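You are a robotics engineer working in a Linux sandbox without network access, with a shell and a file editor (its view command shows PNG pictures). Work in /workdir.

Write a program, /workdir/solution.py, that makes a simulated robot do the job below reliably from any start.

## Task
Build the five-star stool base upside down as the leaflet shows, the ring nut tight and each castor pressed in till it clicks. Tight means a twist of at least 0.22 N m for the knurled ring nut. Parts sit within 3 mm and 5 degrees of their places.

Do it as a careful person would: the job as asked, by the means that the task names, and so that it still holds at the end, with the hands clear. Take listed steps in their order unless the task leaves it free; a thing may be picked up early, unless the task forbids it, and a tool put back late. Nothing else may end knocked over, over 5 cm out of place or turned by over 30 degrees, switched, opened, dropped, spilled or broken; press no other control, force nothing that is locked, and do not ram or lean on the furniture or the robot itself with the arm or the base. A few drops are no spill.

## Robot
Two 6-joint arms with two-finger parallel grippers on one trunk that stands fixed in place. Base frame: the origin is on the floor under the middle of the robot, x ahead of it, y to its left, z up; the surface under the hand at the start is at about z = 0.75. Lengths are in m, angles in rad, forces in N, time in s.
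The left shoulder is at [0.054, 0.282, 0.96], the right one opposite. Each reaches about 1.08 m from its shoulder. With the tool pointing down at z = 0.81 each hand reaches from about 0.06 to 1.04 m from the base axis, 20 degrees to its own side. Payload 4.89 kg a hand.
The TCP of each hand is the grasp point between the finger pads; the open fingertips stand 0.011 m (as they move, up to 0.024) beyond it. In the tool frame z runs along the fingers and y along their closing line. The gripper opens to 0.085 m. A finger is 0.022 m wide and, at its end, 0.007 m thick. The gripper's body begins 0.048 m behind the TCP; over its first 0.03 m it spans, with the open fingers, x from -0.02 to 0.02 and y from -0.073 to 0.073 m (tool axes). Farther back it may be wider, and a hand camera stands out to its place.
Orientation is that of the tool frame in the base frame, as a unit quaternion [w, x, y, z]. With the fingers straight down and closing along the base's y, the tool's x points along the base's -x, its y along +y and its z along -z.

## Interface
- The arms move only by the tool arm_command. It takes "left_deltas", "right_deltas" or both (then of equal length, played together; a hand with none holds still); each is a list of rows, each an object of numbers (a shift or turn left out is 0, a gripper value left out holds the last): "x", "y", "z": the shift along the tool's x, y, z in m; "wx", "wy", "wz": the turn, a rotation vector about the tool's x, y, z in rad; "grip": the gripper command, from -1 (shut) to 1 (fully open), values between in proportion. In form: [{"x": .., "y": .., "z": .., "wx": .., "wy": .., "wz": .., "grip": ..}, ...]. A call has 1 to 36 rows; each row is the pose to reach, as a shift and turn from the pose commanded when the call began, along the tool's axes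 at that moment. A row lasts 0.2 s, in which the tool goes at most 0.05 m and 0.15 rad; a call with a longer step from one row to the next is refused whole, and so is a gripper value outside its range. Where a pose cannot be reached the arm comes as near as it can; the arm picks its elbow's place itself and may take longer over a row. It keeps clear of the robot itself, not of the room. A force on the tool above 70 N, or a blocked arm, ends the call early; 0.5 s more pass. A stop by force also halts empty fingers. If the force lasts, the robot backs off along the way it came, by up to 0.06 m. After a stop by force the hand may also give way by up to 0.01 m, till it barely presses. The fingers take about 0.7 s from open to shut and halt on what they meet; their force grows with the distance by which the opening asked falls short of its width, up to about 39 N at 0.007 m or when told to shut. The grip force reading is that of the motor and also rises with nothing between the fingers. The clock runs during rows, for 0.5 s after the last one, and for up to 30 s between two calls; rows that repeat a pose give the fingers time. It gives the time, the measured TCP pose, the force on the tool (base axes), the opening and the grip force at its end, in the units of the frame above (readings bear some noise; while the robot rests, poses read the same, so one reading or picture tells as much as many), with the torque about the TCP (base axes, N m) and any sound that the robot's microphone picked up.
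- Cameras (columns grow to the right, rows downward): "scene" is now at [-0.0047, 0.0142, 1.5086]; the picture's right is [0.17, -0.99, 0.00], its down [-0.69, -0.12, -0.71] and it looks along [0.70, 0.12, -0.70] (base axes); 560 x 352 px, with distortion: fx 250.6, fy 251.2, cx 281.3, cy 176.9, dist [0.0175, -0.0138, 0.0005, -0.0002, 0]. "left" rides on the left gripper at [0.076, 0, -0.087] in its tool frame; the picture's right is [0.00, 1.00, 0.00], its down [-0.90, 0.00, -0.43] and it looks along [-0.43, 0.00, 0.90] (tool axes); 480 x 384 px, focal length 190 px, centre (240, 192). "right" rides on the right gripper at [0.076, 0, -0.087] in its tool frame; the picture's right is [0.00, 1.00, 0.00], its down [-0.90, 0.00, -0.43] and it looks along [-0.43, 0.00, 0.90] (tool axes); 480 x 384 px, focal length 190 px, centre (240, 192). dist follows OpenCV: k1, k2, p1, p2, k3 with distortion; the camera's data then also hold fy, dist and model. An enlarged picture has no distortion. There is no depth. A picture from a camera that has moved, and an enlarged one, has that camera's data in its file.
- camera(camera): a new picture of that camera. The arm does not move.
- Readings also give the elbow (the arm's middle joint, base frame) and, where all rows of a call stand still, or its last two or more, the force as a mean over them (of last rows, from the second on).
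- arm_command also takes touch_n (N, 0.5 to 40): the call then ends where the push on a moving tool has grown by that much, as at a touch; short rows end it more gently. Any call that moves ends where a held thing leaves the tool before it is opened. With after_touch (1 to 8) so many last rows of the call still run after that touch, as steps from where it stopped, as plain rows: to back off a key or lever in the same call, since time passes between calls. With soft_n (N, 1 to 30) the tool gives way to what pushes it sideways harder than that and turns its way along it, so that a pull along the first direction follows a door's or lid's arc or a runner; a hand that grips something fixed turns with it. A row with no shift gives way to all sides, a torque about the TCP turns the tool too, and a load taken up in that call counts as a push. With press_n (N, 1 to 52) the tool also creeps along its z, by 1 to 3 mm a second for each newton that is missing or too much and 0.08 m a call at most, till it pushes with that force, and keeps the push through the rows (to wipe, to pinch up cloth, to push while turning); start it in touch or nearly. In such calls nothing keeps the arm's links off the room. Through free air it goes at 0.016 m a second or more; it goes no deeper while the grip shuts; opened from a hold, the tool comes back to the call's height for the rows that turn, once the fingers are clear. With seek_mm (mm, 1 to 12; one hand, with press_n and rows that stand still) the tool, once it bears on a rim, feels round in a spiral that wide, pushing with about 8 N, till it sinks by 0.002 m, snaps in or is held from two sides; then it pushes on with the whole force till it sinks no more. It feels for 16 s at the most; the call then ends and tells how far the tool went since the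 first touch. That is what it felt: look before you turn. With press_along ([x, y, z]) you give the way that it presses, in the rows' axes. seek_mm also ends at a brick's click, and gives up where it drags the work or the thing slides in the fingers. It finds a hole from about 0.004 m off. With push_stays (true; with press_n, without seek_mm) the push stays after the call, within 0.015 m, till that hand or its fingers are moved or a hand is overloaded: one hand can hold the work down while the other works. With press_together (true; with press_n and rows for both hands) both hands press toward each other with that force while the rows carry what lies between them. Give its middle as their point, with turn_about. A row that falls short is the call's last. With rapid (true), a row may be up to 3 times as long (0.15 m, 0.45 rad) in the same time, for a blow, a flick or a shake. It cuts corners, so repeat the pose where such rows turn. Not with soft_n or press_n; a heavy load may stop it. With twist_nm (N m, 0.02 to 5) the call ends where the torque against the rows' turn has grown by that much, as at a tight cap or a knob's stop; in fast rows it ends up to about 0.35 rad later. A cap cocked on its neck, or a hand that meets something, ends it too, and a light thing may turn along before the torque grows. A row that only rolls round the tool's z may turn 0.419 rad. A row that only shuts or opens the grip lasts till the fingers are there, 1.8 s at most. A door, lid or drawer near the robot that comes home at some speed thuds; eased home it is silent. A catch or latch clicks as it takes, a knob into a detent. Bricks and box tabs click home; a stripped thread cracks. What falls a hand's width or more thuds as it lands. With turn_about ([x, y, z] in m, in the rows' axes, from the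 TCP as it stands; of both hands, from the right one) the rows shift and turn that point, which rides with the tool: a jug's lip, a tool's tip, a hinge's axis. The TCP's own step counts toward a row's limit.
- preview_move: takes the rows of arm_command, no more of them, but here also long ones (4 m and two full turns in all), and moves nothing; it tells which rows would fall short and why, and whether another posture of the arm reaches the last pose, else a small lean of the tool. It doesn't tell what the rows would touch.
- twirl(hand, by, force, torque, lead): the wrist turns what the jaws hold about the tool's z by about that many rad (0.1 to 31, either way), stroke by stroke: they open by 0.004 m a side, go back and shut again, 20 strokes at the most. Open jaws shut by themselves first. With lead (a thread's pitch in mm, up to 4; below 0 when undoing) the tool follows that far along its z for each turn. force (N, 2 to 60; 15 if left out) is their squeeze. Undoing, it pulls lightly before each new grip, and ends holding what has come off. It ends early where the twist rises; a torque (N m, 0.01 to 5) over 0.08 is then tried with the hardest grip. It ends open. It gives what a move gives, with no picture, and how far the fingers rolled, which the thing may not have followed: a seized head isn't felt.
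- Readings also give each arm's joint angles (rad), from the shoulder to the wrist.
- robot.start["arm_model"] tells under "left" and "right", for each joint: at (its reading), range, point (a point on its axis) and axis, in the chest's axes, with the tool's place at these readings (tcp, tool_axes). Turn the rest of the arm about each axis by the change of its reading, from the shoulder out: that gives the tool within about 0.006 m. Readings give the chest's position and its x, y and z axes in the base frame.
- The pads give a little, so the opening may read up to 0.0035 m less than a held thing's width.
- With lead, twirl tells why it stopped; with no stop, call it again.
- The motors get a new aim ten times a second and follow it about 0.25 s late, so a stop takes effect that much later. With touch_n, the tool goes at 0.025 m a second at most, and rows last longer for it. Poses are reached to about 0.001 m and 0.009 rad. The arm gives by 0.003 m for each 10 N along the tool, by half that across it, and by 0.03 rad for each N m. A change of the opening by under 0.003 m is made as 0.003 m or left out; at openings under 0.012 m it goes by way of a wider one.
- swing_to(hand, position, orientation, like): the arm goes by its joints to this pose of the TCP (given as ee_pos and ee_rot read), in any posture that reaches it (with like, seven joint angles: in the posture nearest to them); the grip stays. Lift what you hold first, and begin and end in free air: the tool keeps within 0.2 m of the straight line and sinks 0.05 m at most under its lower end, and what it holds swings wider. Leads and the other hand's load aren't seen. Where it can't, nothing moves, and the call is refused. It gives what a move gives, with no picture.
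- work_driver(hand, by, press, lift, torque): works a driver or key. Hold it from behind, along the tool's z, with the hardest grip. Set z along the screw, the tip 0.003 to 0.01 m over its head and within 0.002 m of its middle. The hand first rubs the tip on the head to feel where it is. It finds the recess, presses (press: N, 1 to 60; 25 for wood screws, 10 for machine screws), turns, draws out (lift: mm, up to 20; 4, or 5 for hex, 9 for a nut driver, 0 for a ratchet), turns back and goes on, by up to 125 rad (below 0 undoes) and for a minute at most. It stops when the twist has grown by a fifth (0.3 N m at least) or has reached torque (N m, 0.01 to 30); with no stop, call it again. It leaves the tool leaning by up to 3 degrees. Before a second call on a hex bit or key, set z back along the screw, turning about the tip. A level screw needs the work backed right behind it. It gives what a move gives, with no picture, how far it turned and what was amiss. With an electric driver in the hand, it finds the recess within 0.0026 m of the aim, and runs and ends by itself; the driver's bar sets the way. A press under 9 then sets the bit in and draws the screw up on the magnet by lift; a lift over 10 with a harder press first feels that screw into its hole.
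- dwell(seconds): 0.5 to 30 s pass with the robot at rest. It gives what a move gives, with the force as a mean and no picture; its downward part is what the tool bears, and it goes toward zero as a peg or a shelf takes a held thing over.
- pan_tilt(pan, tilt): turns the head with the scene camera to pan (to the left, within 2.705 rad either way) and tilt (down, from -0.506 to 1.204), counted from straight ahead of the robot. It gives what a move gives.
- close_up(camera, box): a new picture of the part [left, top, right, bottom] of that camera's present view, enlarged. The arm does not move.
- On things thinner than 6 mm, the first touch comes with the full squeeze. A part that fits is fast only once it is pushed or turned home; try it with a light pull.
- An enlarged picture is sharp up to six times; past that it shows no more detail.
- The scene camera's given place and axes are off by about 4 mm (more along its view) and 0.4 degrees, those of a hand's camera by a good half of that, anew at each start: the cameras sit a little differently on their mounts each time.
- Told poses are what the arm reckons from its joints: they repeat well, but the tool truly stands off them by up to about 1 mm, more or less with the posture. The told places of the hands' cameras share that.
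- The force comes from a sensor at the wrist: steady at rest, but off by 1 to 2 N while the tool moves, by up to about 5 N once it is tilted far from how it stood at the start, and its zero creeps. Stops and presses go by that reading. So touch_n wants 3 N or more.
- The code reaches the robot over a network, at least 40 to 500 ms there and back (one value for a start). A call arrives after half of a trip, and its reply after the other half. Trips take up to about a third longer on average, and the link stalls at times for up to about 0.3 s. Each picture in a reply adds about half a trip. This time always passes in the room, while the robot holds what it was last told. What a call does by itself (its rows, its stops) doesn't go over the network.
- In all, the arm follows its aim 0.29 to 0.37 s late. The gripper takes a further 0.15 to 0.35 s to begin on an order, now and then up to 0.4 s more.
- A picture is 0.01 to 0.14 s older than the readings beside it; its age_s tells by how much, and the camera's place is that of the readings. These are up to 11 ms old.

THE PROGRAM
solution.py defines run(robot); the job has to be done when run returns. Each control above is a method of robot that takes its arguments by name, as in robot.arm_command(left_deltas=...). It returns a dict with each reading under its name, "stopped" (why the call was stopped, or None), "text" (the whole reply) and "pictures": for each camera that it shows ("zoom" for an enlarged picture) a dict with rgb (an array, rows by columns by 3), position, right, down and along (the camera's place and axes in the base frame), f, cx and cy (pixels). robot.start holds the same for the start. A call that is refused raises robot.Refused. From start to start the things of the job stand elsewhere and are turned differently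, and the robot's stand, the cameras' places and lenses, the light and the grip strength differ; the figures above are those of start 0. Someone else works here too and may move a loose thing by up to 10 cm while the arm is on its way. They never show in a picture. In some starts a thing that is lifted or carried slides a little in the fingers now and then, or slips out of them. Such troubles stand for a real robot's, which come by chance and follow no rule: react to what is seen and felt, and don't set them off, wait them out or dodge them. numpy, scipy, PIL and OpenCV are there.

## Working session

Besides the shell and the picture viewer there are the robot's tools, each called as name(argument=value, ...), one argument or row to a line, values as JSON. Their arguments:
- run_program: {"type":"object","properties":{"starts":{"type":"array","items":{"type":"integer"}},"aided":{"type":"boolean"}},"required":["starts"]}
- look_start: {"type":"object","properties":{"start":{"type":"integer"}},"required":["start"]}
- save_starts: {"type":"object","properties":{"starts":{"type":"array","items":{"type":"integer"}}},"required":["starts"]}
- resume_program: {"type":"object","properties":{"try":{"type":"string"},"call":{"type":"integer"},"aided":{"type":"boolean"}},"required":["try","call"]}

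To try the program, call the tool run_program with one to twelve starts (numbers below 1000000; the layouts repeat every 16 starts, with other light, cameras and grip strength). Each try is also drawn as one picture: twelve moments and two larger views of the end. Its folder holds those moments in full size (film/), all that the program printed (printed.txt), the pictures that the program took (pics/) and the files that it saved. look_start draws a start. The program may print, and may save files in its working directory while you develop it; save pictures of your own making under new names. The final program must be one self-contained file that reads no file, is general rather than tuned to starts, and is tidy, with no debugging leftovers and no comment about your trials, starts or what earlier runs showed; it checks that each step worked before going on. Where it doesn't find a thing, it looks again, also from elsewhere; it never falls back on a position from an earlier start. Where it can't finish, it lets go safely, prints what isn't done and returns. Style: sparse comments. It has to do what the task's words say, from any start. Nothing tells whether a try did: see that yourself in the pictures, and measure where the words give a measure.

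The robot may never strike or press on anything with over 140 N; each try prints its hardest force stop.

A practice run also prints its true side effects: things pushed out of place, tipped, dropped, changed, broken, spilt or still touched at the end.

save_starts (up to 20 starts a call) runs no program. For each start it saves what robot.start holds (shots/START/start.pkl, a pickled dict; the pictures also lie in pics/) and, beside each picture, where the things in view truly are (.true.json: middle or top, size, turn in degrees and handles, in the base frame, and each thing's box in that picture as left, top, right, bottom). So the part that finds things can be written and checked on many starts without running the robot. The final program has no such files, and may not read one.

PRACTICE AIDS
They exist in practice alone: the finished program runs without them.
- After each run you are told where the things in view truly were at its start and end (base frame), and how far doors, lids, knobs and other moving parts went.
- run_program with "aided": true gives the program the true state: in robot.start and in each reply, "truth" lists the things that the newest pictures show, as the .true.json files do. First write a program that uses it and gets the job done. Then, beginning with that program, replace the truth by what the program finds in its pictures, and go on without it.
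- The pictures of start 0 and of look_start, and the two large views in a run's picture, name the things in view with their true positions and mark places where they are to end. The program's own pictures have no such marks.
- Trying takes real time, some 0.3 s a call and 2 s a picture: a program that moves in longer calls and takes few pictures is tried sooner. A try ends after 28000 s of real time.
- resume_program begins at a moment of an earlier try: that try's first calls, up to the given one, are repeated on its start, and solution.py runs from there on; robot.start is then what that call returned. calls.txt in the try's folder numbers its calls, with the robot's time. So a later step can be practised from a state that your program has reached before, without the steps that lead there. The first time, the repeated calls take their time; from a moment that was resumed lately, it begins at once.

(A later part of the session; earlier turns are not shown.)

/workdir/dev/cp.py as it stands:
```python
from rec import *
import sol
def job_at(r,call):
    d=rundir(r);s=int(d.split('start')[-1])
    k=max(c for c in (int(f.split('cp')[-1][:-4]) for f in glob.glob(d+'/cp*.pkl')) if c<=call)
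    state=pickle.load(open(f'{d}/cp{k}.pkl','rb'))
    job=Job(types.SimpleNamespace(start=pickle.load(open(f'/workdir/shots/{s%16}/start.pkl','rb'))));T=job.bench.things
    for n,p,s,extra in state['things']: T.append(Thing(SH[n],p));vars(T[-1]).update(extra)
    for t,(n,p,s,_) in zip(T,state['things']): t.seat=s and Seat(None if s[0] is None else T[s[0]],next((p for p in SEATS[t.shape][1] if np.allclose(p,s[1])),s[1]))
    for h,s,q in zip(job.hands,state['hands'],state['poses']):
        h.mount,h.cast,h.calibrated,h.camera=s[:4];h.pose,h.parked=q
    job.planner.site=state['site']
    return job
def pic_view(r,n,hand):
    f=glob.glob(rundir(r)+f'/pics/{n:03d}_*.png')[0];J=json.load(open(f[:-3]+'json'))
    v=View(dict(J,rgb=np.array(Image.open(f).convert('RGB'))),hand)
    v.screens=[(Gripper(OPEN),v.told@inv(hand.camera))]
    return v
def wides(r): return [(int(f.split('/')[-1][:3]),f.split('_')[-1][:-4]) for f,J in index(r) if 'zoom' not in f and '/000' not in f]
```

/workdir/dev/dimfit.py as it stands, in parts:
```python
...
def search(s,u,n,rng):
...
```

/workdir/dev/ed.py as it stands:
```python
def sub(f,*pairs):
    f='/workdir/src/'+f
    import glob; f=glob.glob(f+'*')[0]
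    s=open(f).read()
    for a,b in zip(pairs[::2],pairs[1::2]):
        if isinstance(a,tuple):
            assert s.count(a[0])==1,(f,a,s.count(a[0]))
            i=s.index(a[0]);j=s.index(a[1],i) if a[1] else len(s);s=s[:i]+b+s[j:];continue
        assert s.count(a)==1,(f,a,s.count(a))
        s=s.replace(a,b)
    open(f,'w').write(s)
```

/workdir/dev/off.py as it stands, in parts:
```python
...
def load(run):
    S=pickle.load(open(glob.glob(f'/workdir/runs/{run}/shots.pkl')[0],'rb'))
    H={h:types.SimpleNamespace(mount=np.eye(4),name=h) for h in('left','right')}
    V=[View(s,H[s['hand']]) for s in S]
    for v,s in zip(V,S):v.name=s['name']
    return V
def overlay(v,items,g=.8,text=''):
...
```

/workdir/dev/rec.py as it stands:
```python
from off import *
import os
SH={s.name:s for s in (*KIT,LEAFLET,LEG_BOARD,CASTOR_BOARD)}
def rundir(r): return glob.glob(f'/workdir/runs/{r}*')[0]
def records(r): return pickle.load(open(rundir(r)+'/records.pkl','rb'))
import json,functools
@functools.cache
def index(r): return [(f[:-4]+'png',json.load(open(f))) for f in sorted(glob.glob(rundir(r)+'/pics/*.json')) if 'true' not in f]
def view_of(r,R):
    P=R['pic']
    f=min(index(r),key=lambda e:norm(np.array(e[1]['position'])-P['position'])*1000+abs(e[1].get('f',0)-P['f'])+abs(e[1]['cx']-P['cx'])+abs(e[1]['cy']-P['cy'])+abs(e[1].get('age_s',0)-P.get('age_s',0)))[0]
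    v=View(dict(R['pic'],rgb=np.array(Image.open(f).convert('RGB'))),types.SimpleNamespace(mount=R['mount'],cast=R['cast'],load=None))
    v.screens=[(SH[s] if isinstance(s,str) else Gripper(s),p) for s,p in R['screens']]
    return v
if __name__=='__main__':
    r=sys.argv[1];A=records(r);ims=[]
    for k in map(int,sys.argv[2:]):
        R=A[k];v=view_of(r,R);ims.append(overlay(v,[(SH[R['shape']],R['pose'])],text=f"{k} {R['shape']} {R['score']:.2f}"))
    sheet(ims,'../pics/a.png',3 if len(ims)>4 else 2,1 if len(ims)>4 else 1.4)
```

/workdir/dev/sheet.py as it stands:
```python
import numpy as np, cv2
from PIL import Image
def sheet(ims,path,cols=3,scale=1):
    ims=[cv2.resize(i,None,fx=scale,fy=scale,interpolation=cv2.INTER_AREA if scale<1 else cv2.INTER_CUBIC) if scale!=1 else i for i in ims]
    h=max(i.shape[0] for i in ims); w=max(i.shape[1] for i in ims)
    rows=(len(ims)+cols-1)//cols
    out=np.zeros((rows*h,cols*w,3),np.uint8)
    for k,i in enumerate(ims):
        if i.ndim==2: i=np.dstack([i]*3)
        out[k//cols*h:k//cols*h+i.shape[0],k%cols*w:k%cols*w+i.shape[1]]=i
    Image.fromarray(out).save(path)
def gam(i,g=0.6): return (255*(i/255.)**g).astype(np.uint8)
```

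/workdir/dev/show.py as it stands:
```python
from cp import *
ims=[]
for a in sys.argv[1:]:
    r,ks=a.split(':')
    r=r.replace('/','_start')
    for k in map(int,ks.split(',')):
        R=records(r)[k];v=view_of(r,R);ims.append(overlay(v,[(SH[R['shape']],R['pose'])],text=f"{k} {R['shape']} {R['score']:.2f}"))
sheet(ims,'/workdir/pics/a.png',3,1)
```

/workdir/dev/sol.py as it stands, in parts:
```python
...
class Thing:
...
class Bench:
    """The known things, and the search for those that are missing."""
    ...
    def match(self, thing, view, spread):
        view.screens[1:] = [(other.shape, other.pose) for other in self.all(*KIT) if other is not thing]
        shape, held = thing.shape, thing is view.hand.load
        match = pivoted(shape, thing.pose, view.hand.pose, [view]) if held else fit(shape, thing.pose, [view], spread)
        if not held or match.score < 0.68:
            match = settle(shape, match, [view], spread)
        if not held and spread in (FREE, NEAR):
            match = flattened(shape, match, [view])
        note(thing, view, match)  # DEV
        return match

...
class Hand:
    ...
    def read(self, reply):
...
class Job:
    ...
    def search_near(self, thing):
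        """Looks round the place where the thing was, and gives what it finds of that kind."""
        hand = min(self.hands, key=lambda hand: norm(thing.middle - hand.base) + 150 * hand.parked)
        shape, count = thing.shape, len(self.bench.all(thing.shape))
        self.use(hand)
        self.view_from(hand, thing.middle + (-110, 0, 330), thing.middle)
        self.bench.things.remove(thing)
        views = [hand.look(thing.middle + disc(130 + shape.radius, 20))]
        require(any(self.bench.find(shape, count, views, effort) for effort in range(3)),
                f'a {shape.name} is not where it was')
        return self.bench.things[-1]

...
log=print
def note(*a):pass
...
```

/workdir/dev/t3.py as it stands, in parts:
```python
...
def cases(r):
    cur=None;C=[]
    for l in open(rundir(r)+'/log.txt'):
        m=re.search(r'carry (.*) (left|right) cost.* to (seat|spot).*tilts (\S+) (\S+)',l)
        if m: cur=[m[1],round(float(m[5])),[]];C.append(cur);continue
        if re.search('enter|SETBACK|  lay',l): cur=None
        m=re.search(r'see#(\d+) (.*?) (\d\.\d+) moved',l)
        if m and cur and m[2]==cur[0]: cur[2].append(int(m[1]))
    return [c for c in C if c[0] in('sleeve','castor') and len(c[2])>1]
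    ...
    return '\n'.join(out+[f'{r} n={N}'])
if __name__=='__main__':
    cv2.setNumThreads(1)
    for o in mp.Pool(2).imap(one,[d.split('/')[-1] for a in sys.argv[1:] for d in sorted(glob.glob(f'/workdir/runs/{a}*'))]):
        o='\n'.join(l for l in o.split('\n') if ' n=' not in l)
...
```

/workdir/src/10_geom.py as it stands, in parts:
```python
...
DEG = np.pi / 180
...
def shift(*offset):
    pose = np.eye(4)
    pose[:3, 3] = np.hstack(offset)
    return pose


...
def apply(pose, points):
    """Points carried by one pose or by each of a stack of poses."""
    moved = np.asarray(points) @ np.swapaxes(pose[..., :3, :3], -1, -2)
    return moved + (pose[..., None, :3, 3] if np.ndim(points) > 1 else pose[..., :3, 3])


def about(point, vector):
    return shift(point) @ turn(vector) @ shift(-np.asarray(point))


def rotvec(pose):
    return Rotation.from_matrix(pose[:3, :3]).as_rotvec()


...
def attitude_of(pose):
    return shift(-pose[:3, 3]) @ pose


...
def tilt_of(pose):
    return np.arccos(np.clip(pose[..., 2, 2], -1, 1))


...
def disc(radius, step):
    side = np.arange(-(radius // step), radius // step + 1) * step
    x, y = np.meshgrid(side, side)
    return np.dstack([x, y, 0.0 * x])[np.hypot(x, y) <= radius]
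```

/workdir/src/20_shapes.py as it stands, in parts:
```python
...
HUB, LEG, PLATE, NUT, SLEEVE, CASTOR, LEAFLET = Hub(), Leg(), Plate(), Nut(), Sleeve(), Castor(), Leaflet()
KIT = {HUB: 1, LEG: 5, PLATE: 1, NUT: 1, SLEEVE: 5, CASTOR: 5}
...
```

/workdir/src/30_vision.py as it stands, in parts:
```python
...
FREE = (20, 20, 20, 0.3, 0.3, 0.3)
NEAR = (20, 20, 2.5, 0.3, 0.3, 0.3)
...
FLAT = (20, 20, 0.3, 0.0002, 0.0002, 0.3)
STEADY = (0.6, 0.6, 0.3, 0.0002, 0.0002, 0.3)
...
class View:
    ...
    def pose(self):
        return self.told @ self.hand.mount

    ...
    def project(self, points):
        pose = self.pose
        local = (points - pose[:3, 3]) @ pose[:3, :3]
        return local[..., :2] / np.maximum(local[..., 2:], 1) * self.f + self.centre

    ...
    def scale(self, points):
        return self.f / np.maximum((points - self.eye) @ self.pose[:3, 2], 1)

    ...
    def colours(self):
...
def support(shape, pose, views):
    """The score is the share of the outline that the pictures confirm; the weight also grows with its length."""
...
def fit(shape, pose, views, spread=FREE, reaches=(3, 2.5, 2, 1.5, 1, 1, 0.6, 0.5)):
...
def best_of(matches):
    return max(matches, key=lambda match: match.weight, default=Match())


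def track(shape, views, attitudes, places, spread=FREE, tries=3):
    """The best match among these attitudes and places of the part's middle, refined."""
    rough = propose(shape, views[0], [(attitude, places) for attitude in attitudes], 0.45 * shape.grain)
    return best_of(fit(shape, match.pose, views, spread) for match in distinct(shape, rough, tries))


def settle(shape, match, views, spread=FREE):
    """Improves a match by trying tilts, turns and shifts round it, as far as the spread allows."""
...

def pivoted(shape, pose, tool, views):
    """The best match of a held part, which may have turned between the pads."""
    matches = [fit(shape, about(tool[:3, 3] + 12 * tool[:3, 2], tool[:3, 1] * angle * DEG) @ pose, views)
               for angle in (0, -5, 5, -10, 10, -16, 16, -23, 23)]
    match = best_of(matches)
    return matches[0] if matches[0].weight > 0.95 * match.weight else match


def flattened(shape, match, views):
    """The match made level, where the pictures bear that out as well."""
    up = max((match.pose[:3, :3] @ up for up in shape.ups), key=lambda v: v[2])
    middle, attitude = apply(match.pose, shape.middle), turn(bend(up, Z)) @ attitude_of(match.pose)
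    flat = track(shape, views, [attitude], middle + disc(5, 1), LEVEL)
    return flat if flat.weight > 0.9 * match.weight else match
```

```bash
cd /workdir/dev && export OMP_NUM_THREADS=1 OPENBLAS_NUM_THREADS=1 && cat > t4.py <<'E'
from cp import *
import re,multiprocessing as mp
def cases(r):
    L=open(rundir(r)+'/log.txt').read().split('\n');C=[];n=0
    for i,l in enumerate(L):
        if 'carry' in l: n=0
        if '  off [' in l or 'SETBACK the' in l and 'not where' in l:
            m=re.search(r'see#(\d+)',L[i-1])
            if m: C.append((int(m[1]),n));n+=1
    return C
def one(r):
    A=records(r);out=[];S=[]
    for k,n in cases(r):
        R=A[k];v=view_of(r,R);sh=SH[R['shape']];sp=STEADY if sh is SLEEVE else FLAT
        a=fit(sh,R['before'],[v],sp);b=settle(sh,a,[v],sp)
        pt=(193,0,0) if sh is LEG else (0,0,0)
        d=lambda m:norm(apply(m.pose,pt)-apply(R['before'],pt))
        S.append((sh.name,n>0,a.score,d(a)))
        if d(b)>(1.5 if n else 3.5) or b.score<.55 or abs(d(a)-d(b))>1:
            out.append(f'{r} #{k} {sh.name[:6]} look{n} fit {a.score:.2f}/{a.weight:.0f} {d(a):.1f} settle {b.score:.2f}/{b.weight:.0f} {d(b):.1f}')
    return out,S
if __name__=='__main__':
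    cv2.setNumThreads(1);S=[]
    for o,s in mp.Pool(2).imap(one,[d.split('/')[-1] for a in sys.argv[1:] for d in sorted(glob.glob(f'/workdir/runs/{a}*'))]):
        S+=s
        if o: print('\n'.join(o).replace('_start','/'),flush=True)
    for nm in sorted({x[:2] for x in S}):
        a=np.array([x[2:] for x in S if x[:2]==nm]);print(nm,len(a),np.percentile(a[:,0],[0,5,50]).round(2),np.percentile(a[:,1],[50,95,100]).round(1))
E
time python3 t4.py 019 021
```

```text
019/20 #113 sleeve look0 fit 0.06/0 0.1 settle 0.83/67 3.0
019/20 #119 sleeve look0 fit 0.22/3 0.6 settle 0.83/66 2.6
019/21 #119 sleeve look0 fit 0.19/3 0.0 settle 0.87/80 3.1
019/21 #131 sleeve look0 fit 0.52/25 0.3 settle 0.95/96 4.0
019/23 #101 leg look0 fit 0.22/1 0.1 settle 0.32/1 2.3
019/23 #137 sleeve look0 fit 0.31/7 0.2 settle 0.86/73 2.8
019/24 #146 sleeve look0 fit 0.26/5 0.3 settle 0.88/80 4.5
019/24 #158 sleeve look0 fit 0.28/6 0.5 settle 0.94/92 3.1
021/20 #73 hub look1 fit 0.42/18 0.3 settle 0.44/20 0.3
021/20 #116 leg look0 fit 0.84/113 3.6 settle 0.84/113 3.6
021/20 #146 sleeve look0 fit 0.57/28 1.2 settle 0.88/74 2.4
021/20 #162 sleeve look0 fit 0.10/1 0.1 settle 0.89/81 3.9
021/20 #182 sleeve look0 fit 0.23/4 0.3 settle 0.89/77 3.5
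021/22 #160 sleeve look0 fit 0.24/4 0.0 settle 0.83/72 2.8
021/24 #143 sleeve look1 fit 0.10/0 0.1 settle 0.52/15 7.1
021/24 #165 sleeve look0 fit 0.41/14 0.2 settle 0.91/86 4.3
021/24 #175 sleeve look0 fit 0.24/4 0.1 settle 0.90/83 3.9
021/50 #143 sleeve look0 fit 0.37/10 1.3 settle 0.82/65 2.4
021/50 #151 sleeve look0 fit 0.35/9 0.2 settle 0.89/84 3.0
021/51 #225 sleeve look0 fit 0.42/15 0.3 settle 0.87/76 4.5
021/51 #237 sleeve look0 fit 0.31/8 0.1 settle 0.90/83 4.9
021/51 #251 sleeve look0 fit 0.28/6 0.3 settle 0.88/75 3.8
021/59 #174 sleeve look1 fit 0.23/2 0.4 settle 0.62/19 2.8
021/59 #176 sleeve look2 fit 0.19/1 0.1 settle 0.71/26 3.7
021/59 #178 sleeve look3 fit 0.21/1 0.0 settle 0.63/19 9.3
021/59 #193 sleeve look0 fit 0.29/3 0.1 settle 0.27/3 4.8
021/59 #206 sleeve look0 fit 0.07/0 0.0 settle 0.85/75 13.3
021/59 #224 sleeve look0 fit 0.21/3 0.2 settle 0.89/78 3.3
('hub', False) 86 [0.55 0.64 0.88] [0.9 1.4 2. ]
('hub', True) 91 [0.42 0.61 0.86] [0.2 0.5 1.4]
('leg', False) 72 [0.22 0.73 0.89] [1.6 2.9 3.6]
('leg', True) 96 [0.44 0.65 0.86] [0.3 0.7 1. ]
('retaining plate', False) 14 [0.74 0.74 0.87] [0.3 0.7 0.9]
('retaining plate', True) 14 [0.77 0.77 0.87] [0.2 0.4 0.4]
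('sleeve', False) 64 [0.06 0.19 0.8 ] [0.7 1.4 1.7]
('sleeve', True) 81 [0.1  0.59 0.72] [0.2 0.4 0.6]
real	0m25.458s
user	0m44.812s
sys	0m1.353s
```

```bash
cd /workdir/dev && export OMP_NUM_THREADS=1 OPENBLAS_NUM_THREADS=1 && python3 show.py 021/59:172,174,193,195 021/24:141,143
```

```text
(no output)
```

View /workdir/pics/a.png

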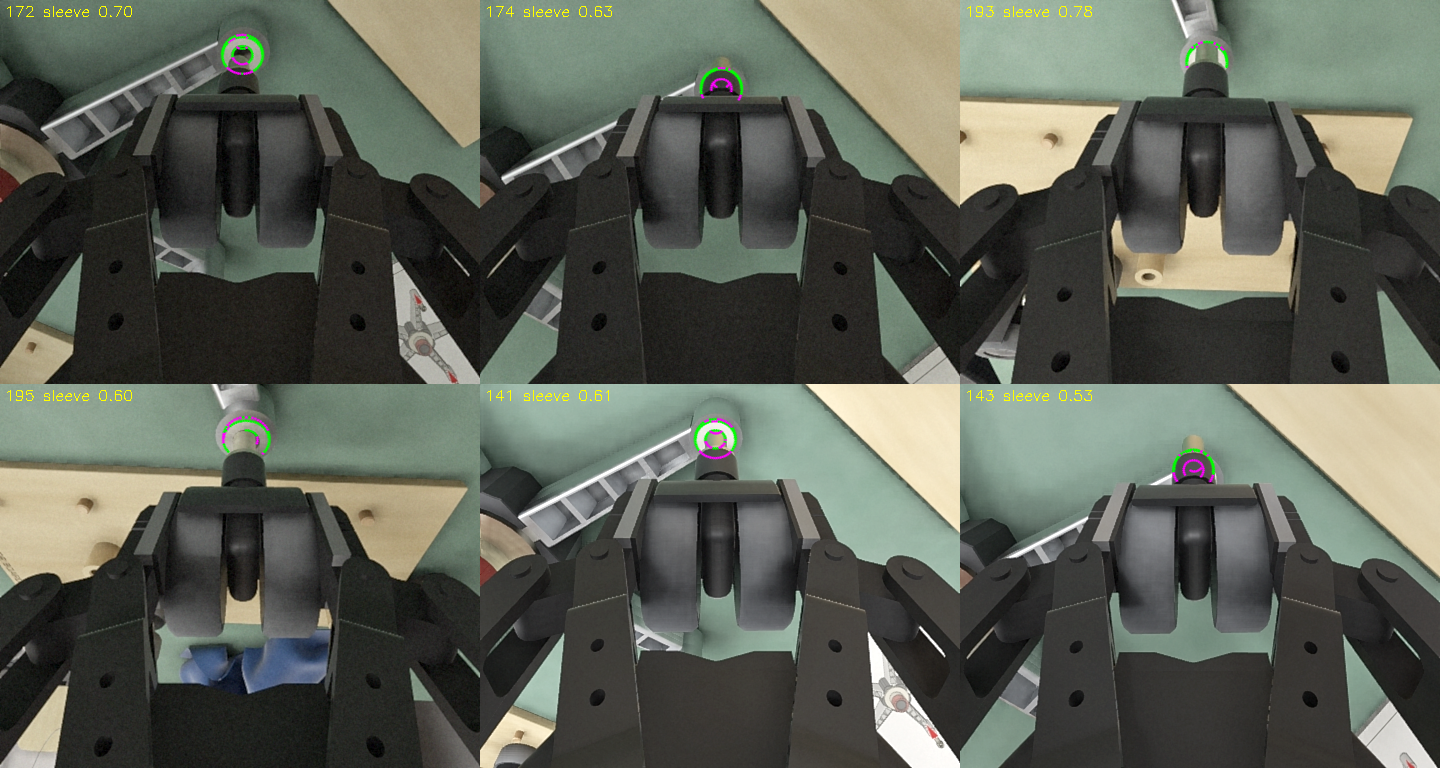

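```bash
cd /workdir/dev && export OMP_NUM_THREADS=1 OPENBLAS_NUM_THREADS=1 && cat rec.py | head -40; cat > t5.py <<'E'
from cp import *
ims=[]
for a in sys.argv[1:]:
    r,ks=a.split(':');r=r.replace('/','_start');hold=None
    for k in map(int,ks.split(',')):
        R=records(r)[k];v=view_of(r,R);tool=v.screens[0][1];sh=SH[R['shape']]
        if hold is None: hold0=hold=inv(tool)@R['before']
        b=Bench();b.things=[Thing(s,p) for s,p in v.screens[1:]];t=Thing(sh,tool@hold);v.hand.load=t;v.hand.pose=tool
        m=b.match(t,v,FREE);hold=inv(tool)@m.pose
        ang=rotvec(hold@inv(hold0))/DEG
        im=np.array(overlay(v,[(sh,m.pose)],text=''));c=v.project(apply(m.pose,(0,0,25))).astype(int)
        x0,y0=np.clip(c[0]-120,0,240),np.clip(c[1]-70,0,192)
        im=cv2.resize(np.ascontiguousarray(im[y0:y0+192,x0:x0+240]),None,fx=2,fy=2,interpolation=cv2.INTER_CUBIC)
        cv2.putText(im,f"{k} {m.score:.2f}/{m.weight:.0f} {ang.round()}",(5,15),0,.5,(255,255,0));ims.append(im)
sheet(ims,'/workdir/pics/a.png',3,1)
E
python3 t5.py 021/59:171,173 021/59:192,194 019/21:130,132
```

```text
from off import *
import os
SH={s.name:s for s in (*KIT,LEAFLET,LEG_BOARD,CASTOR_BOARD)}
def rundir(r): return glob.glob(f'/workdir/runs/{r}*')[0]
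def records(r): return pickle.load(open(rundir(r)+'/records.pkl','rb'))
import json,functools
@functools.cache
def index(r): return [(f[:-4]+'png',json.load(open(f))) for f in sorted(glob.glob(rundir(r)+'/pics/*.json')) if 'true' not in f]
def view_of(r,R):
    P=R['pic']
    f=min(index(r),key=lambda e:norm(np.array(e[1]['position'])-P['position'])*1000+abs(e[1].get('f',0)-P['f'])+abs(e[1]['cx']-P['cx'])+abs(e[1]['cy']-P['cy'])+abs(e[1].get('age_s',0)-P.get('age_s',0)))[0]
    v=View(dict(R['pic'],rgb=np.array(Image.open(f).convert('RGB'))),types.SimpleNamespace(mount=R['mount'],cast=R['cast'],load=None))
    v.screens=[(SH[s] if isinstance(s,str) else Gripper(s),p) for s,p in R['screens']]
    return v
if __name__=='__main__':
    r=sys.argv[1];A=records(r);ims=[]
    for k in map(int,sys.argv[2:]):
        R=A[k];v=view_of(r,R);ims.append(overlay(v,[(SH[R['shape']],R['pose'])],text=f"{k} {R['shape']} {R['score']:.2f}"))
    sheet(ims,'../pics/a.png',3 if len(ims)>4 else 2,1 if len(ims)>4 else 1.4)
```

View /workdir/pics/a.png

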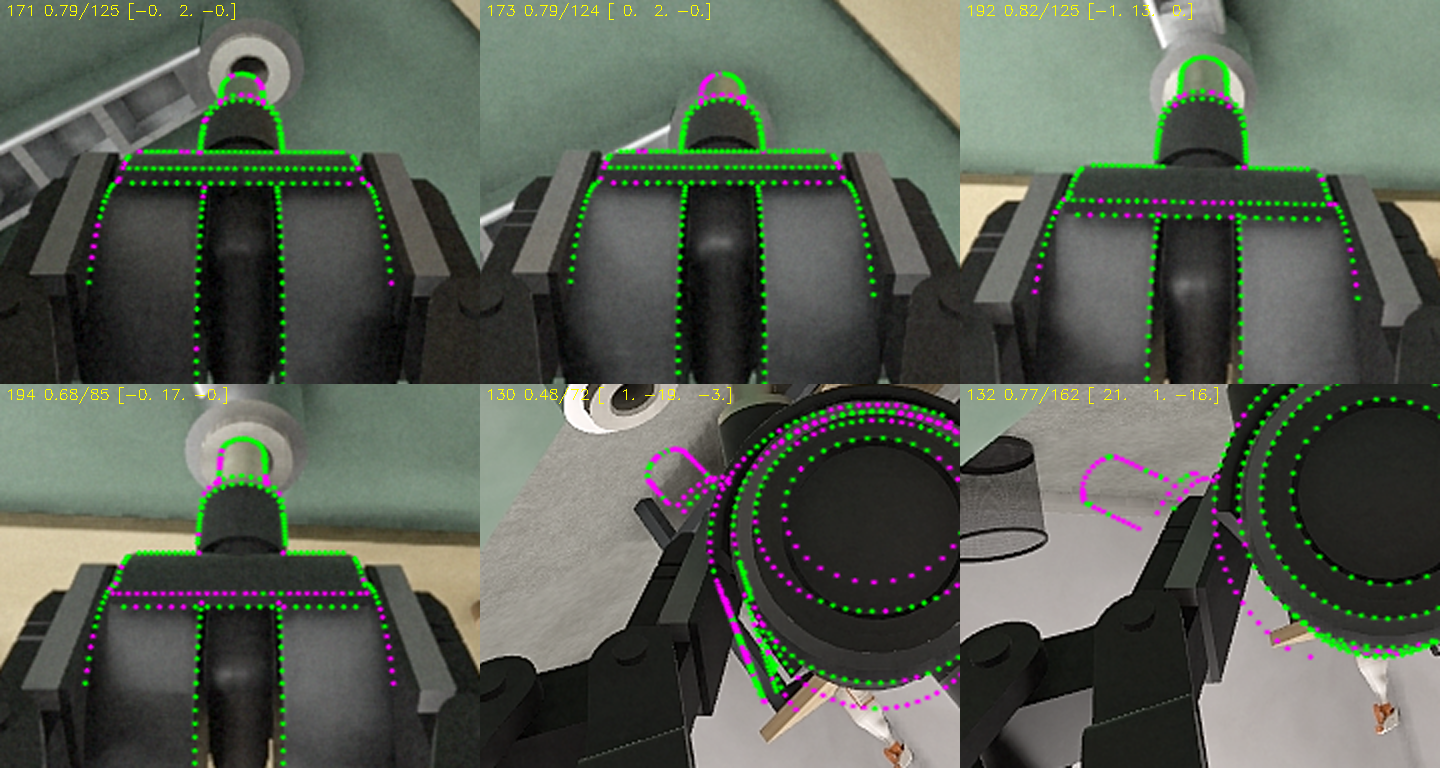

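```bash
cd /workdir/dev && export OMP_NUM_THREADS=1 OPENBLAS_NUM_THREADS=1 && cat off.py | head -12; cat > e1.py <<'E'
from ed import sub
sub('30',('def pivoted(','def flattened('),'''def pivoted(shape, pose, tool, views):
    """The best match of a held part, which may have turned between the pads, or a castor on its axle."""
    hinges = [(apply(tool, Z * 12), tool[:3, 1])]
    if shape is CASTOR and abs(pose[:3, 1] @ tool[:3, 1]) < 0.9:
        hinges.append((apply(pose, shape.middle), pose[:3, 1]))
    steady = best_of([support(shape, pose, views), fit(shape, pose, views)])
    match = best_of([steady] + [fit(shape, about(point, axis * angle * DEG) @ pose, views) for point, axis in hinges
                                for angle in (-5, 5, -10, 10, -16, 16, -23, 23, -31, 31)])
    if match.score < 0.78:
        match = settle(shape, match, views)
    return steady if steady.weight > 0.93 * match.weight else match


''')
sub('40',('        shape, held = thing.shape, thing is view.hand.load','        note(thing, view, match)'),'''        shape = thing.shape
        if thing is view.hand.load:
            match = pivoted(shape, thing.pose, view.hand.pose, [view])
        else:
            match = settle(shape, fit(shape, thing.pose, [view], spread), [view], spread)
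            match = flattened(shape, match, [view]) if spread in (FREE, NEAR) else match
''')
E
python3 e1.py; python3 t5.py 021/59:171,173 021/59:192,194 019/21:130,132; time python3 t3.py 019 021
```

```text
import glob,pickle,time,sys,types
src=''.join(open(f).read() for f in sorted(glob.glob('/workdir/src/[0-8]*.py')))
open("/workdir/dev/sol.py","w").write(src+"\nlog=print\ndef note(*a):pass\ndef checkpoint(*a):pass\n")
from sol import *
from sheet import *
np.set_printoptions(precision=2,suppress=True,linewidth=200)
def load(run):
    S=pickle.load(open(glob.glob(f'/workdir/runs/{run}/shots.pkl')[0],'rb'))
    H={h:types.SimpleNamespace(mount=np.eye(4),name=h) for h in('left','right')}
    V=[View(s,H[s['hand']]) for s in S]
    for v,s in zip(V,S):v.name=s['name']
    return V
019/21 castor 53: #130 0.48/72 15 (was 0.84 24) | #132 0.75/161 13 (was 0.89 24)
019/24 sleeve 0: #75 0.78/74 0 (was 0.78 20) | #77 0.85/88 0 (was 0.86 0) | #79 0.88/95 0 (was 0.86 0)
019/24 sleeve 50: #105 0.92/88 0 (was 0.86 19) | #107 0.91/87 0 (was 0.89 19)
019/24 sleeve 30: #123 0.89/81 1 (was 0.89 10) | #125 0.89/81 6 (was 0.93 10)
021/24 sleeve 10: #120 0.84/84 0 (was 0.78 0) | #122 0.88/93 0 (was 0.89 14) | #124 0.83/79 0 (was 0.88 28) | #126 0.87/86 0 (was 0.85 0)
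021/24 castor 0: #140 0.83/128 11 (was 0.76 17) | #142 0.85/137 10 (was 0.67 17)
021/51 sleeve 10: #109 0.80/75 0 (was 0.80 1) | #111 0.84/82 0 (was 0.84 19) | #113 0.80/73 1 (was 0.80 28) | #115 0.84/78 1 (was 0.80 25)
021/59 sleeve 10: #124 0.78/70 0 (was 0.84 30) | #126 0.74/62 2 (was 0.74 24)
021/59 castor 0: #171 0.79/125 2 (was 0.83 15) | #173 0.79/124 2 (was 0.85 15) | #175 0.81/130 2 (was 0.84 24) | #177 0.89/158 2 (was 0.87 24)
021/59 castor 0: #192 0.82/125 13 (was 0.87 13) | #194 0.68/82 17 (was 0.70 16) | #196 0.66/78 22 (was 0.69 16)
real	0m58.779s
user	1m45.143s
sys	0m0.801s
```

View /workdir/pics/a.png

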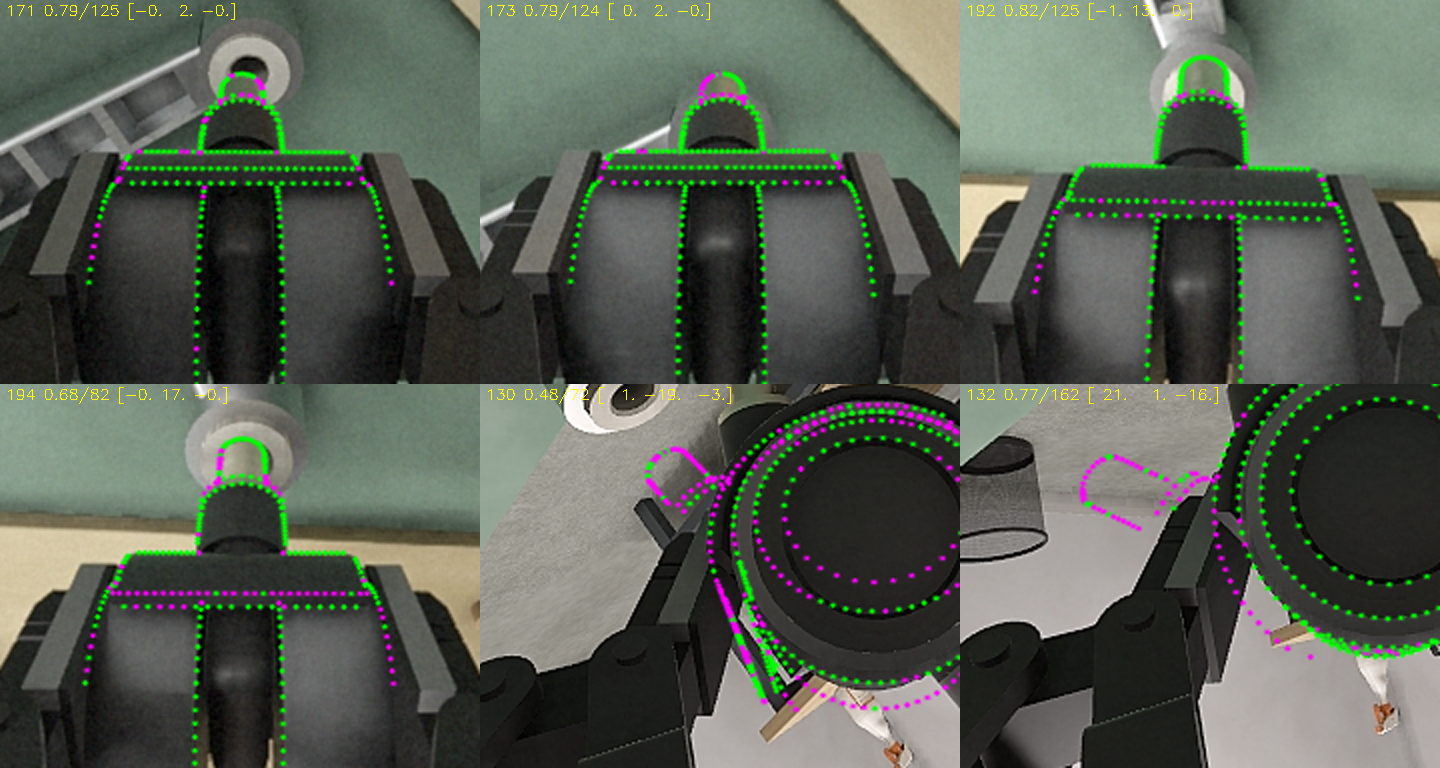

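```bash
cd /workdir/dev && export OMP_NUM_THREADS=1 OPENBLAS_NUM_THREADS=1 && cat > t6.py <<'E'
from cp import *
r='019_start21'
for k in 130,132:
    R=records(r)[k];v=view_of(r,R);tool=v.screens[0][1]
    h0,h1=inv(tool)@R['before'],inv(tool)@R['pose']
    print(k,'axes',h0[:3,:3].T.round(2).tolist(),'mid',apply(h0,CASTOR.middle),apply(h1,CASTOR.middle),'rot',rotvec(h1@inv(h0))/DEG,support(CASTOR,R['pose'],[v])[1:],2*v.screens[0][0].side)
r='021_start59';hold=None
for k in 192,194,196:
    R=records(r)[k];v=view_of(r,R);tool=v.screens[0][1]
    if hold is None: hold=inv(tool)@R['pose']
    print(k,support(CASTOR,tool@hold,[v])[1:],R['pic']['age_s'],v.noise)
E
python3 t6.py; grep -B3 -A3 "see#130 " ../runs/019_start21/log.txt | cut -c1-200; python3 show.py 019/21:129,130,132
```

```text
130 axes [[0.4, 0.77, 0.51], [0.79, -0.0, -0.62], [-0.47, 0.64, -0.6]] mid [0.   2.15 8.2 ] [ 3.72  1.98 11.45] rot [-18.49   1.22  15.32] (np.float64(0.843915343915344), np.float64(224.26885625683863)) 53.8
132 axes [[0.17, 0.96, 0.22], [0.77, 0.01, -0.63], [-0.61, 0.28, -0.74]] mid [ 3.72  1.98 11.45] [ 3.52  1.71 11.26] rot [ 0.03 -0.12  0.1 ] (np.float64(0.898936170212766), np.float64(252.9637889693169)) 53.8
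192 (np.float64(0.8565217391304348), np.float64(133.67320347367962)) 0.028 4.0087147
194 (np.float64(0.45652173913043476), np.float64(33.030932580515575)) 0.05 4.631699
196 (np.float64(0.45652173913043476), np.float64(34.69034179950444)) 0.041 4.802728
[403 t895 c122]   see#129 castor 0.82 moved [-0.59  1.72  2.53] [ 0.07  0.96 -0.15] at [ 704.34 -363.58  772.85] tilt 80.92
[403 t895 c122] carry castor left cost 5.84 [ 649.12 -340.21  778.9 ] to seat [560.76 235.76 767.8 ] tilts 37.79 52.87
[406 t903 c122]   grip 53.8 54.3 [-0.6 -1.2  0.5]
[409 t909 c123]   see#130 castor 0.84 moved [-0.94 -2.99 -3.82] [-20.43  12.69   0.14] at [547.04 211.66 796.61] tilt 24.01
[409 t909 c123]   see#131 sleeve 0.95 moved [-3.82  1.64 -0.09] [ 0. -0. -0.] at [556.93 237.4  763.31] tilt 0.0
[409 t909 c123]   off [ -9.9  -25.74  28.9 ] [  1.6  -23.96  -0.  ]
[411 t912 c123]   see#132 castor 0.89 moved [0.17 0.29 0.19] [ 0.02  0.1  -0.13] at [557.07 237.7  791.25] tilt 0.12
```

View /workdir/pics/a.png

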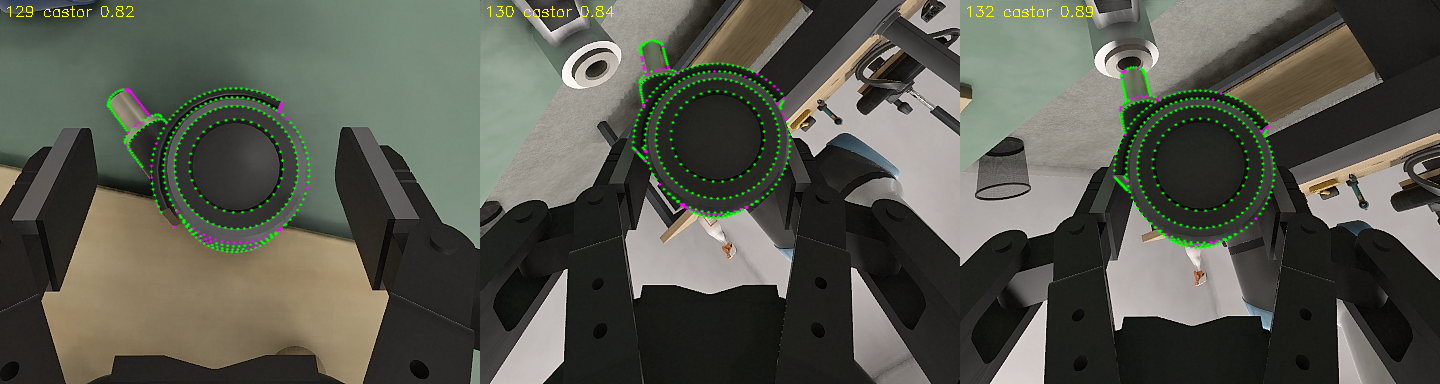

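```bash
cd /workdir/dev && export OMP_NUM_THREADS=1 OPENBLAS_NUM_THREADS=1 && cat > e1.py <<'E'
from ed import sub
sub('30',('def pivoted(','def flattened('),'''def pivoted(shape, pose, tool, views):
    """The best match of a held part, which may have slid and turned between the pads, or a castor on its axle."""
    hinges = [(apply(tool, Z * 12), tool[:3, 1])]
    if shape is CASTOR and abs(pose[:3, 1] @ tool[:3, 1]) < 0.9:
        hinges.append((apply(pose, shape.middle), pose[:3, 1]))
    turned = [about(point, axis * angle * DEG) @ pose for point, axis in hinges for angle in range(-33, 34, 6)]
    steady = fit(shape, pose, views)
    match = best_of([steady] + [fit(shape, start, views) for start in turned])
    if match.score < 0.8:
        places = apply(shift(apply(pose, shape.middle)) @ attitude_of(views[0].pose), disc(14, 0.6 * shape.grain))
        slid = track(shape, views, map(attitude_of, turned), places, tries=4)
        match = settle(shape, best_of([match, slid]), views)
    return steady if steady.weight > 0.93 * match.weight else match


''')
E
python3 e1.py; time python3 t3.py 019 021
```

```text
019/24 sleeve 0: #75 0.78/74 0 (was 0.78 20) | #77 0.85/88 0 (was 0.86 0) | #79 0.85/86 0 (was 0.86 0)
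019/24 sleeve 50: #105 0.90/89 4 (was 0.86 19) | #107 0.86/74 1 (was 0.89 19)
019/24 sleeve 30: #123 0.89/81 1 (was 0.89 10) | #125 0.89/81 6 (was 0.93 10)
021/24 sleeve 10: #120 0.79/71 0 (was 0.78 0) | #122 0.83/78 0 (was 0.89 14) | #124 0.90/80 27 (was 0.88 28) | #126 0.86/85 0 (was 0.85 0)
021/24 castor 0: #140 0.85/134 11 (was 0.76 17) | #142 0.85/137 10 (was 0.67 17)
021/51 sleeve 10: #109 0.80/73 1 (was 0.80 1) | #111 0.84/80 1 (was 0.84 19) | #113 0.80/73 1 (was 0.80 28) | #115 0.81/72 1 (was 0.80 25)
021/59 sleeve 10: #124 0.77/66 0 (was 0.84 30) | #126 0.74/62 2 (was 0.74 24)
021/59 castor 0: #171 0.79/125 2 (was 0.83 15) | #173 0.79/124 2 (was 0.85 15) | #175 0.80/128 2 (was 0.84 24) | #177 0.89/158 2 (was 0.87 24)
021/59 castor 0: #192 0.81/120 14 (was 0.87 13) | #194 0.69/86 17 (was 0.70 16) | #196 0.66/78 23 (was 0.69 16)
real	1m17.508s
user	2m17.910s
sys	0m0.794s
```

```bash
cd /workdir/dev && export OMP_NUM_THREADS=1 OPENBLAS_NUM_THREADS=1 && cat > t6.py <<'E'
from cp import *
import re
rows=[]
for d in sorted(glob.glob('/workdir/runs/02[01]*')):
    r=d.split('/')[-1];L=open(d+'/log.txt').read().split('\n');A=records(r)
    for i,l in enumerate(L):
        m=re.search(r'cand (\d) sleeve',l)
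        if m:
            k=int(re.search(r'see#(\d+)',L[i+1])[1]);R=A[k];v=view_of(r,R);s=support(SLEEVE,R['pose'],[v]);mid=apply(R['pose'],SLEEVE.middle)
            mask=np.zeros(v.rgb.shape[:2],np.uint8);cv2.fillConvexPoly(mask,cv2.convexHull(np.int32(v.project(apply(R['pose'],SLEEVE.edges[:,:3])))),1)
            n=int(6*v.scale(mid))*2+1;ringm=cv2.dilate(mask,np.ones((n,n)))-cv2.dilate(mask,np.ones((5,5)))
            li=v.colours['light']
            rows.append((s.score,r[-2:],r[:3],k,m[1],mid.round(),round(tilt_of(R['pose'])/DEG),round(s.weight),li[mask>0].mean().round(2),li[ringm>0].mean().round(2)))
rows.sort(key=lambda x:x[0])
for x in rows[:34]:print(round(x[0],2),*x[1:])
a=np.array([(x[0],*x[-3:]) for x in rows[34:]]);print(len(a),np.percentile(a,[0,2,50,98,100],axis=0))
# extents of the parts in the castor board's frame
P=[]
for s in range(16,32):
    F=pickle.load(open(f'found/{s}_0.pkl','rb'));B=dict(F)['castor board']
    P+=[apply(inv(B)@p,SH[n].middle) for n,p in F if SH[n] in KIT]
    if s<20:print('leaflet',(inv(B)@dict(F)['leaflet'])[:3,3],B[:3,3],rotvec(B)[2]/DEG)
P=np.array(P);print(P.min(0),P.max(0))
E
python3 t6.py
```

```text
0.24 51 021 201 0 [509. 487. 760.] 74 5 0.07 0.05
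0.26 51 021 187 0 [525. 481. 765.] 10 5 0.04 0.02
0.26 51 021 185 0 [511. 225. 760.] 65 5 0.0 0.0
0.27 51 021 198 0 [510. 404. 761.] 81 4 0.03 0.04
0.27 51 021 184 0 [522. 304. 760.] 81 5 0.06 0.05
0.3 51 021 156 0 [518. 299. 760.] 82 6 0.1 0.1
0.31 51 021 199 0 [519. 413. 761.] 80 5 0.07 0.05
0.33 51 021 186 0 [521. 315. 760.] 72 10 0.05 0.02
0.37 51 021 188 0 [518. 383. 761.] 80 9 0.03 0.03
0.37 51 021 200 0 [521. 271. 760.] 66 9 0.07 0.04
0.39 51 021 211 1 [1054.  143.  767.] 122 9 0.81 0.62
0.41 51 021 213 1 [1027.  267.  767.] 122 11 0.81 0.61
0.41 51 021 131 1 [920. 946. 763.] 139 10 0.74 0.64
0.43 51 021 207 0 [927. 224. 777.] 12 17 0.87 0.53
0.44 51 021 173 2 [828. 946. 760.] 85 13 0.57 0.55
0.44 51 021 170 1 [831. 946. 760.] 86 11 0.57 0.53
0.44 51 021 203 0 [1017.  379.  760.] 80 11 1.0 0.55
0.46 51 021 209 1 [1065.   91.  767.] 122 14 0.8 0.61
0.46 51 021 210 1 [1069.   90.  766.] 122 13 0.98 0.67
0.47 51 021 214 1 [1052.  172.  766.] 122 12 0.99 0.68
0.47 51 021 135 1 [527. 383. 760.] 88 13 0.03 0.06
0.47 51 021 162 0 [963. 941. 760.] 86 11 0.3 0.42
0.48 51 021 125 0 [526. 180. 760.] 88 13 0.01 0.01
0.48 51 021 176 2 [863. 941. 760.] 86 12 0.25 0.34
0.48 51 021 208 0 [1038.  288.  760.] 86 22 1.0 0.89
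0.48 51 021 174 2 [771. 941. 759.] 86 15 0.42 0.48
0.49 51 021 127 0 [526. 318. 760.] 88 15 0.02 0.03
0.49 51 021 126 0 [526. 202. 760.] 88 14 0.03 0.04
0.49 51 021 206 0 [1068.  188.  760.] 78 20 0.98 0.96
0.5 51 021 134 1 [527. 304. 760.] 85 21 0.04 0.03
0.5 51 021 169 1 [770. 941. 759.] 86 16 0.45 0.49
0.5 51 021 132 1 [526. 203. 760.] 88 15 0.03 0.03
0.5 51 021 212 1 [1010.  346.  766.] 122 16 0.81 0.6
0.51 51 021 204 0 [1067.  397.  761.] 79 21 0.91 1.0
102 [[  0.52  10.     0.     0.  ]
 [  0.52  16.     0.01   0.  ]
 [  0.86  90.5    0.74   0.  ]
 [  0.97 113.98   0.87   0.68]
 [  0.97 118.     0.93   1.  ]]
leaflet [320.82 437.29  -0.04] [ 747.49 -161.92  750.05] -1.0630125933543002
leaflet [317.07 414.45  -0.02] [ 759.56 -115.33  750.03] -0.0035809639127151426
leaflet [322.93 334.99  -0.01] [ 759.57 -215.28  750.01] -0.10185036609555098
leaflet [308.1  271.72   0.04] [ 763.93 -117.34  749.96] 4.1607981920407155
[-213.45 -138.82    7.39] [316.53 749.26  70.37]
```

```bash
cd /workdir/dev && export OMP_NUM_THREADS=1 OPENBLAS_NUM_THREADS=1 && sed -i 's/^for x in rows\[:34\]:print/for x in [x for x in rows if .58<x[0]<.82]:print/' t6.py && python3 t6.py | head -42; python3 - <<'E'
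from cp import *
for s in range(16,32):
    F=pickle.load(open(f'found/{s}_0.pkl','rb'));B=dict(F)['castor board']
    P=[(n[:3],apply(inv(B)@p,SH[n].middle).round()[:2]) for n,p in F if SH[n] in KIT]
    print(s,round(rotvec(B)[2]/DEG),B[:2,3].round(),[(n,p.tolist()) for n,p in P if p[0]<-170 or p[0]>250 or p[1]>720],'leaflet',(inv(B)@dict(F)['leaflet'])[:2,3].round())
E
```

```text
0.58 51 021 157 1 [916. 959. 763.] 123 21 0.7 0.91
0.6 51 021 177 2 [926. 946. 760.] 85 32 0.51 0.51
0.61 51 021 161 0 [926. 946. 760.] 85 33 0.48 0.49
0.62 51 021 155 0 [529. 430. 760.] 94 25 0.05 0.02
0.64 38 020 30 0 [ 954. -110.  761.] 80 53 0.68 0.0
0.65 59 021 135 0 [913. 300. 761.] 81 53 0.76 0.0
0.69 36 020 29 0 [729.  11. 761.] 82 47 0.84 0.0
0.7 59 021 136 0 [913. 300. 761.] 81 59 0.76 0.0
0.7 51 021 158 1 [899. 953. 763.] 57 35 0.57 0.28
0.71 22 021 30 0 [ 952. -110.  760.] 81 66 0.68 0.0
0.75 51 021 189 1 [1061.  119.  769.] 43 10 0.72 0.51
0.76 20 021 80 0 [726.  10. 761.] 80 67 0.81 0.0
0.77 51 021 26 0 [684. -81. 774.] 0 71 0.73 0.0
0.79 20 021 26 0 [727.  10. 761.] 80 60 0.83 0.0
0.8 59 021 27 0 [735. -72. 775.] 0 78 0.72 0.0
0.81 38 020 29 0 [987.  -8. 761.] 0 26 0.82 0.0
0.81 40 020 29 0 [552.  25. 760.] 79 73 0.82 0.0
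0.81 36 020 26 0 [736. -65. 776.] 0 80 0.76 0.0
0.81 44 020 27 0 [773. -70. 761.] 80 59 0.85 0.0
0.82 42 020 28 0 [684. -11. 775.] 0 82 0.74 0.0
102 [[  0.52  10.     0.     0.  ]
 [  0.52  16.     0.01   0.  ]
 [  0.86  90.5    0.74   0.  ]
 [  0.97 113.98   0.87   0.68]
 [  0.97 118.     0.93   1.  ]]
leaflet [320.82 437.29  -0.04] [ 747.49 -161.92  750.05] -1.0630125933543002
leaflet [317.07 414.45  -0.02] [ 759.56 -115.33  750.03] -0.0035809639127151426
leaflet [322.93 334.99  -0.01] [ 759.57 -215.28  750.01] -0.10185036609555098
leaflet [308.1  271.72   0.04] [ 763.93 -117.34  749.96] 4.1607981920407155
[-213.45 -138.82    7.39] [316.53 749.26  70.37]
16 -1 [ 747. -162.] [('cas', [273.0, 61.0]), ('ret', [159.0, 734.0])] leaflet [321. 437.]
17 0 [ 760. -115.] [('cas', [-175.0, 27.0]), ('ret', [181.0, 721.0]), ('sle', [-195.0, 105.0])] leaflet [317. 414.]
18 0 [ 760. -215.] [('ret', [160.0, 735.0])] leaflet [323. 335.]
19 4 [ 764. -117.] [('cas', [-171.0, -88.0]), ('ret', [209.0, 723.0]), ('rin', [317.0, 629.0])] leaflet [308. 272.]
20 2 [ 752. -122.] [('ret', [221.0, 723.0])] leaflet [328. 278.]
21 0 [ 759. -216.] [('cas', [-176.0, 17.0]), ('ret', [169.0, 721.0])] leaflet [317. 408.]
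22 4 [ 752. -119.] [] leaflet [355. 311.]
23 0 [ 760. -165.] [('ret', [162.0, 734.0]), ('sle', [-210.0, 72.0])] leaflet [300. 243.]
24 0 [760. -65.] [('cas', [-213.0, 12.0]), ('ret', [255.0, 749.0]), ('sle', [-209.0, 89.0])] leaflet [293. 308.]
25 0 [ 760. -115.] [('ret', [223.0, 725.0]), ('sle', [-192.0, -112.0])] leaflet [310. 294.]
26 0 [ 760. -115.] [('cas', [259.0, -5.0]), ('sle', [-173.0, 76.0])] leaflet [272. 308.]
27 0 [ 760. -115.] [('ret', [175.0, 730.0]), ('sle', [-175.0, 86.0])] leaflet [313. 286.]
28 0 [ 760. -215.] [('cas', [-200.0, -102.0]), ('ret', [161.0, 737.0]), ('sle', [-193.0, 108.0])] leaflet [325. 296.]
29 0 [ 759. -115.] [('cas', [-195.0, -66.0]), ('ret', [178.0, 722.0]), ('sle', [-210.0, 22.0])] leaflet [307. 249.]
30 0 [759. -16.] [('ret', [163.0, 736.0])] leaflet [304. 318.]
31 0 [ 760. -115.] [('cas', [-205.0, -76.0]), ('ret', [160.0, 734.0])] leaflet [289. 352.]
```

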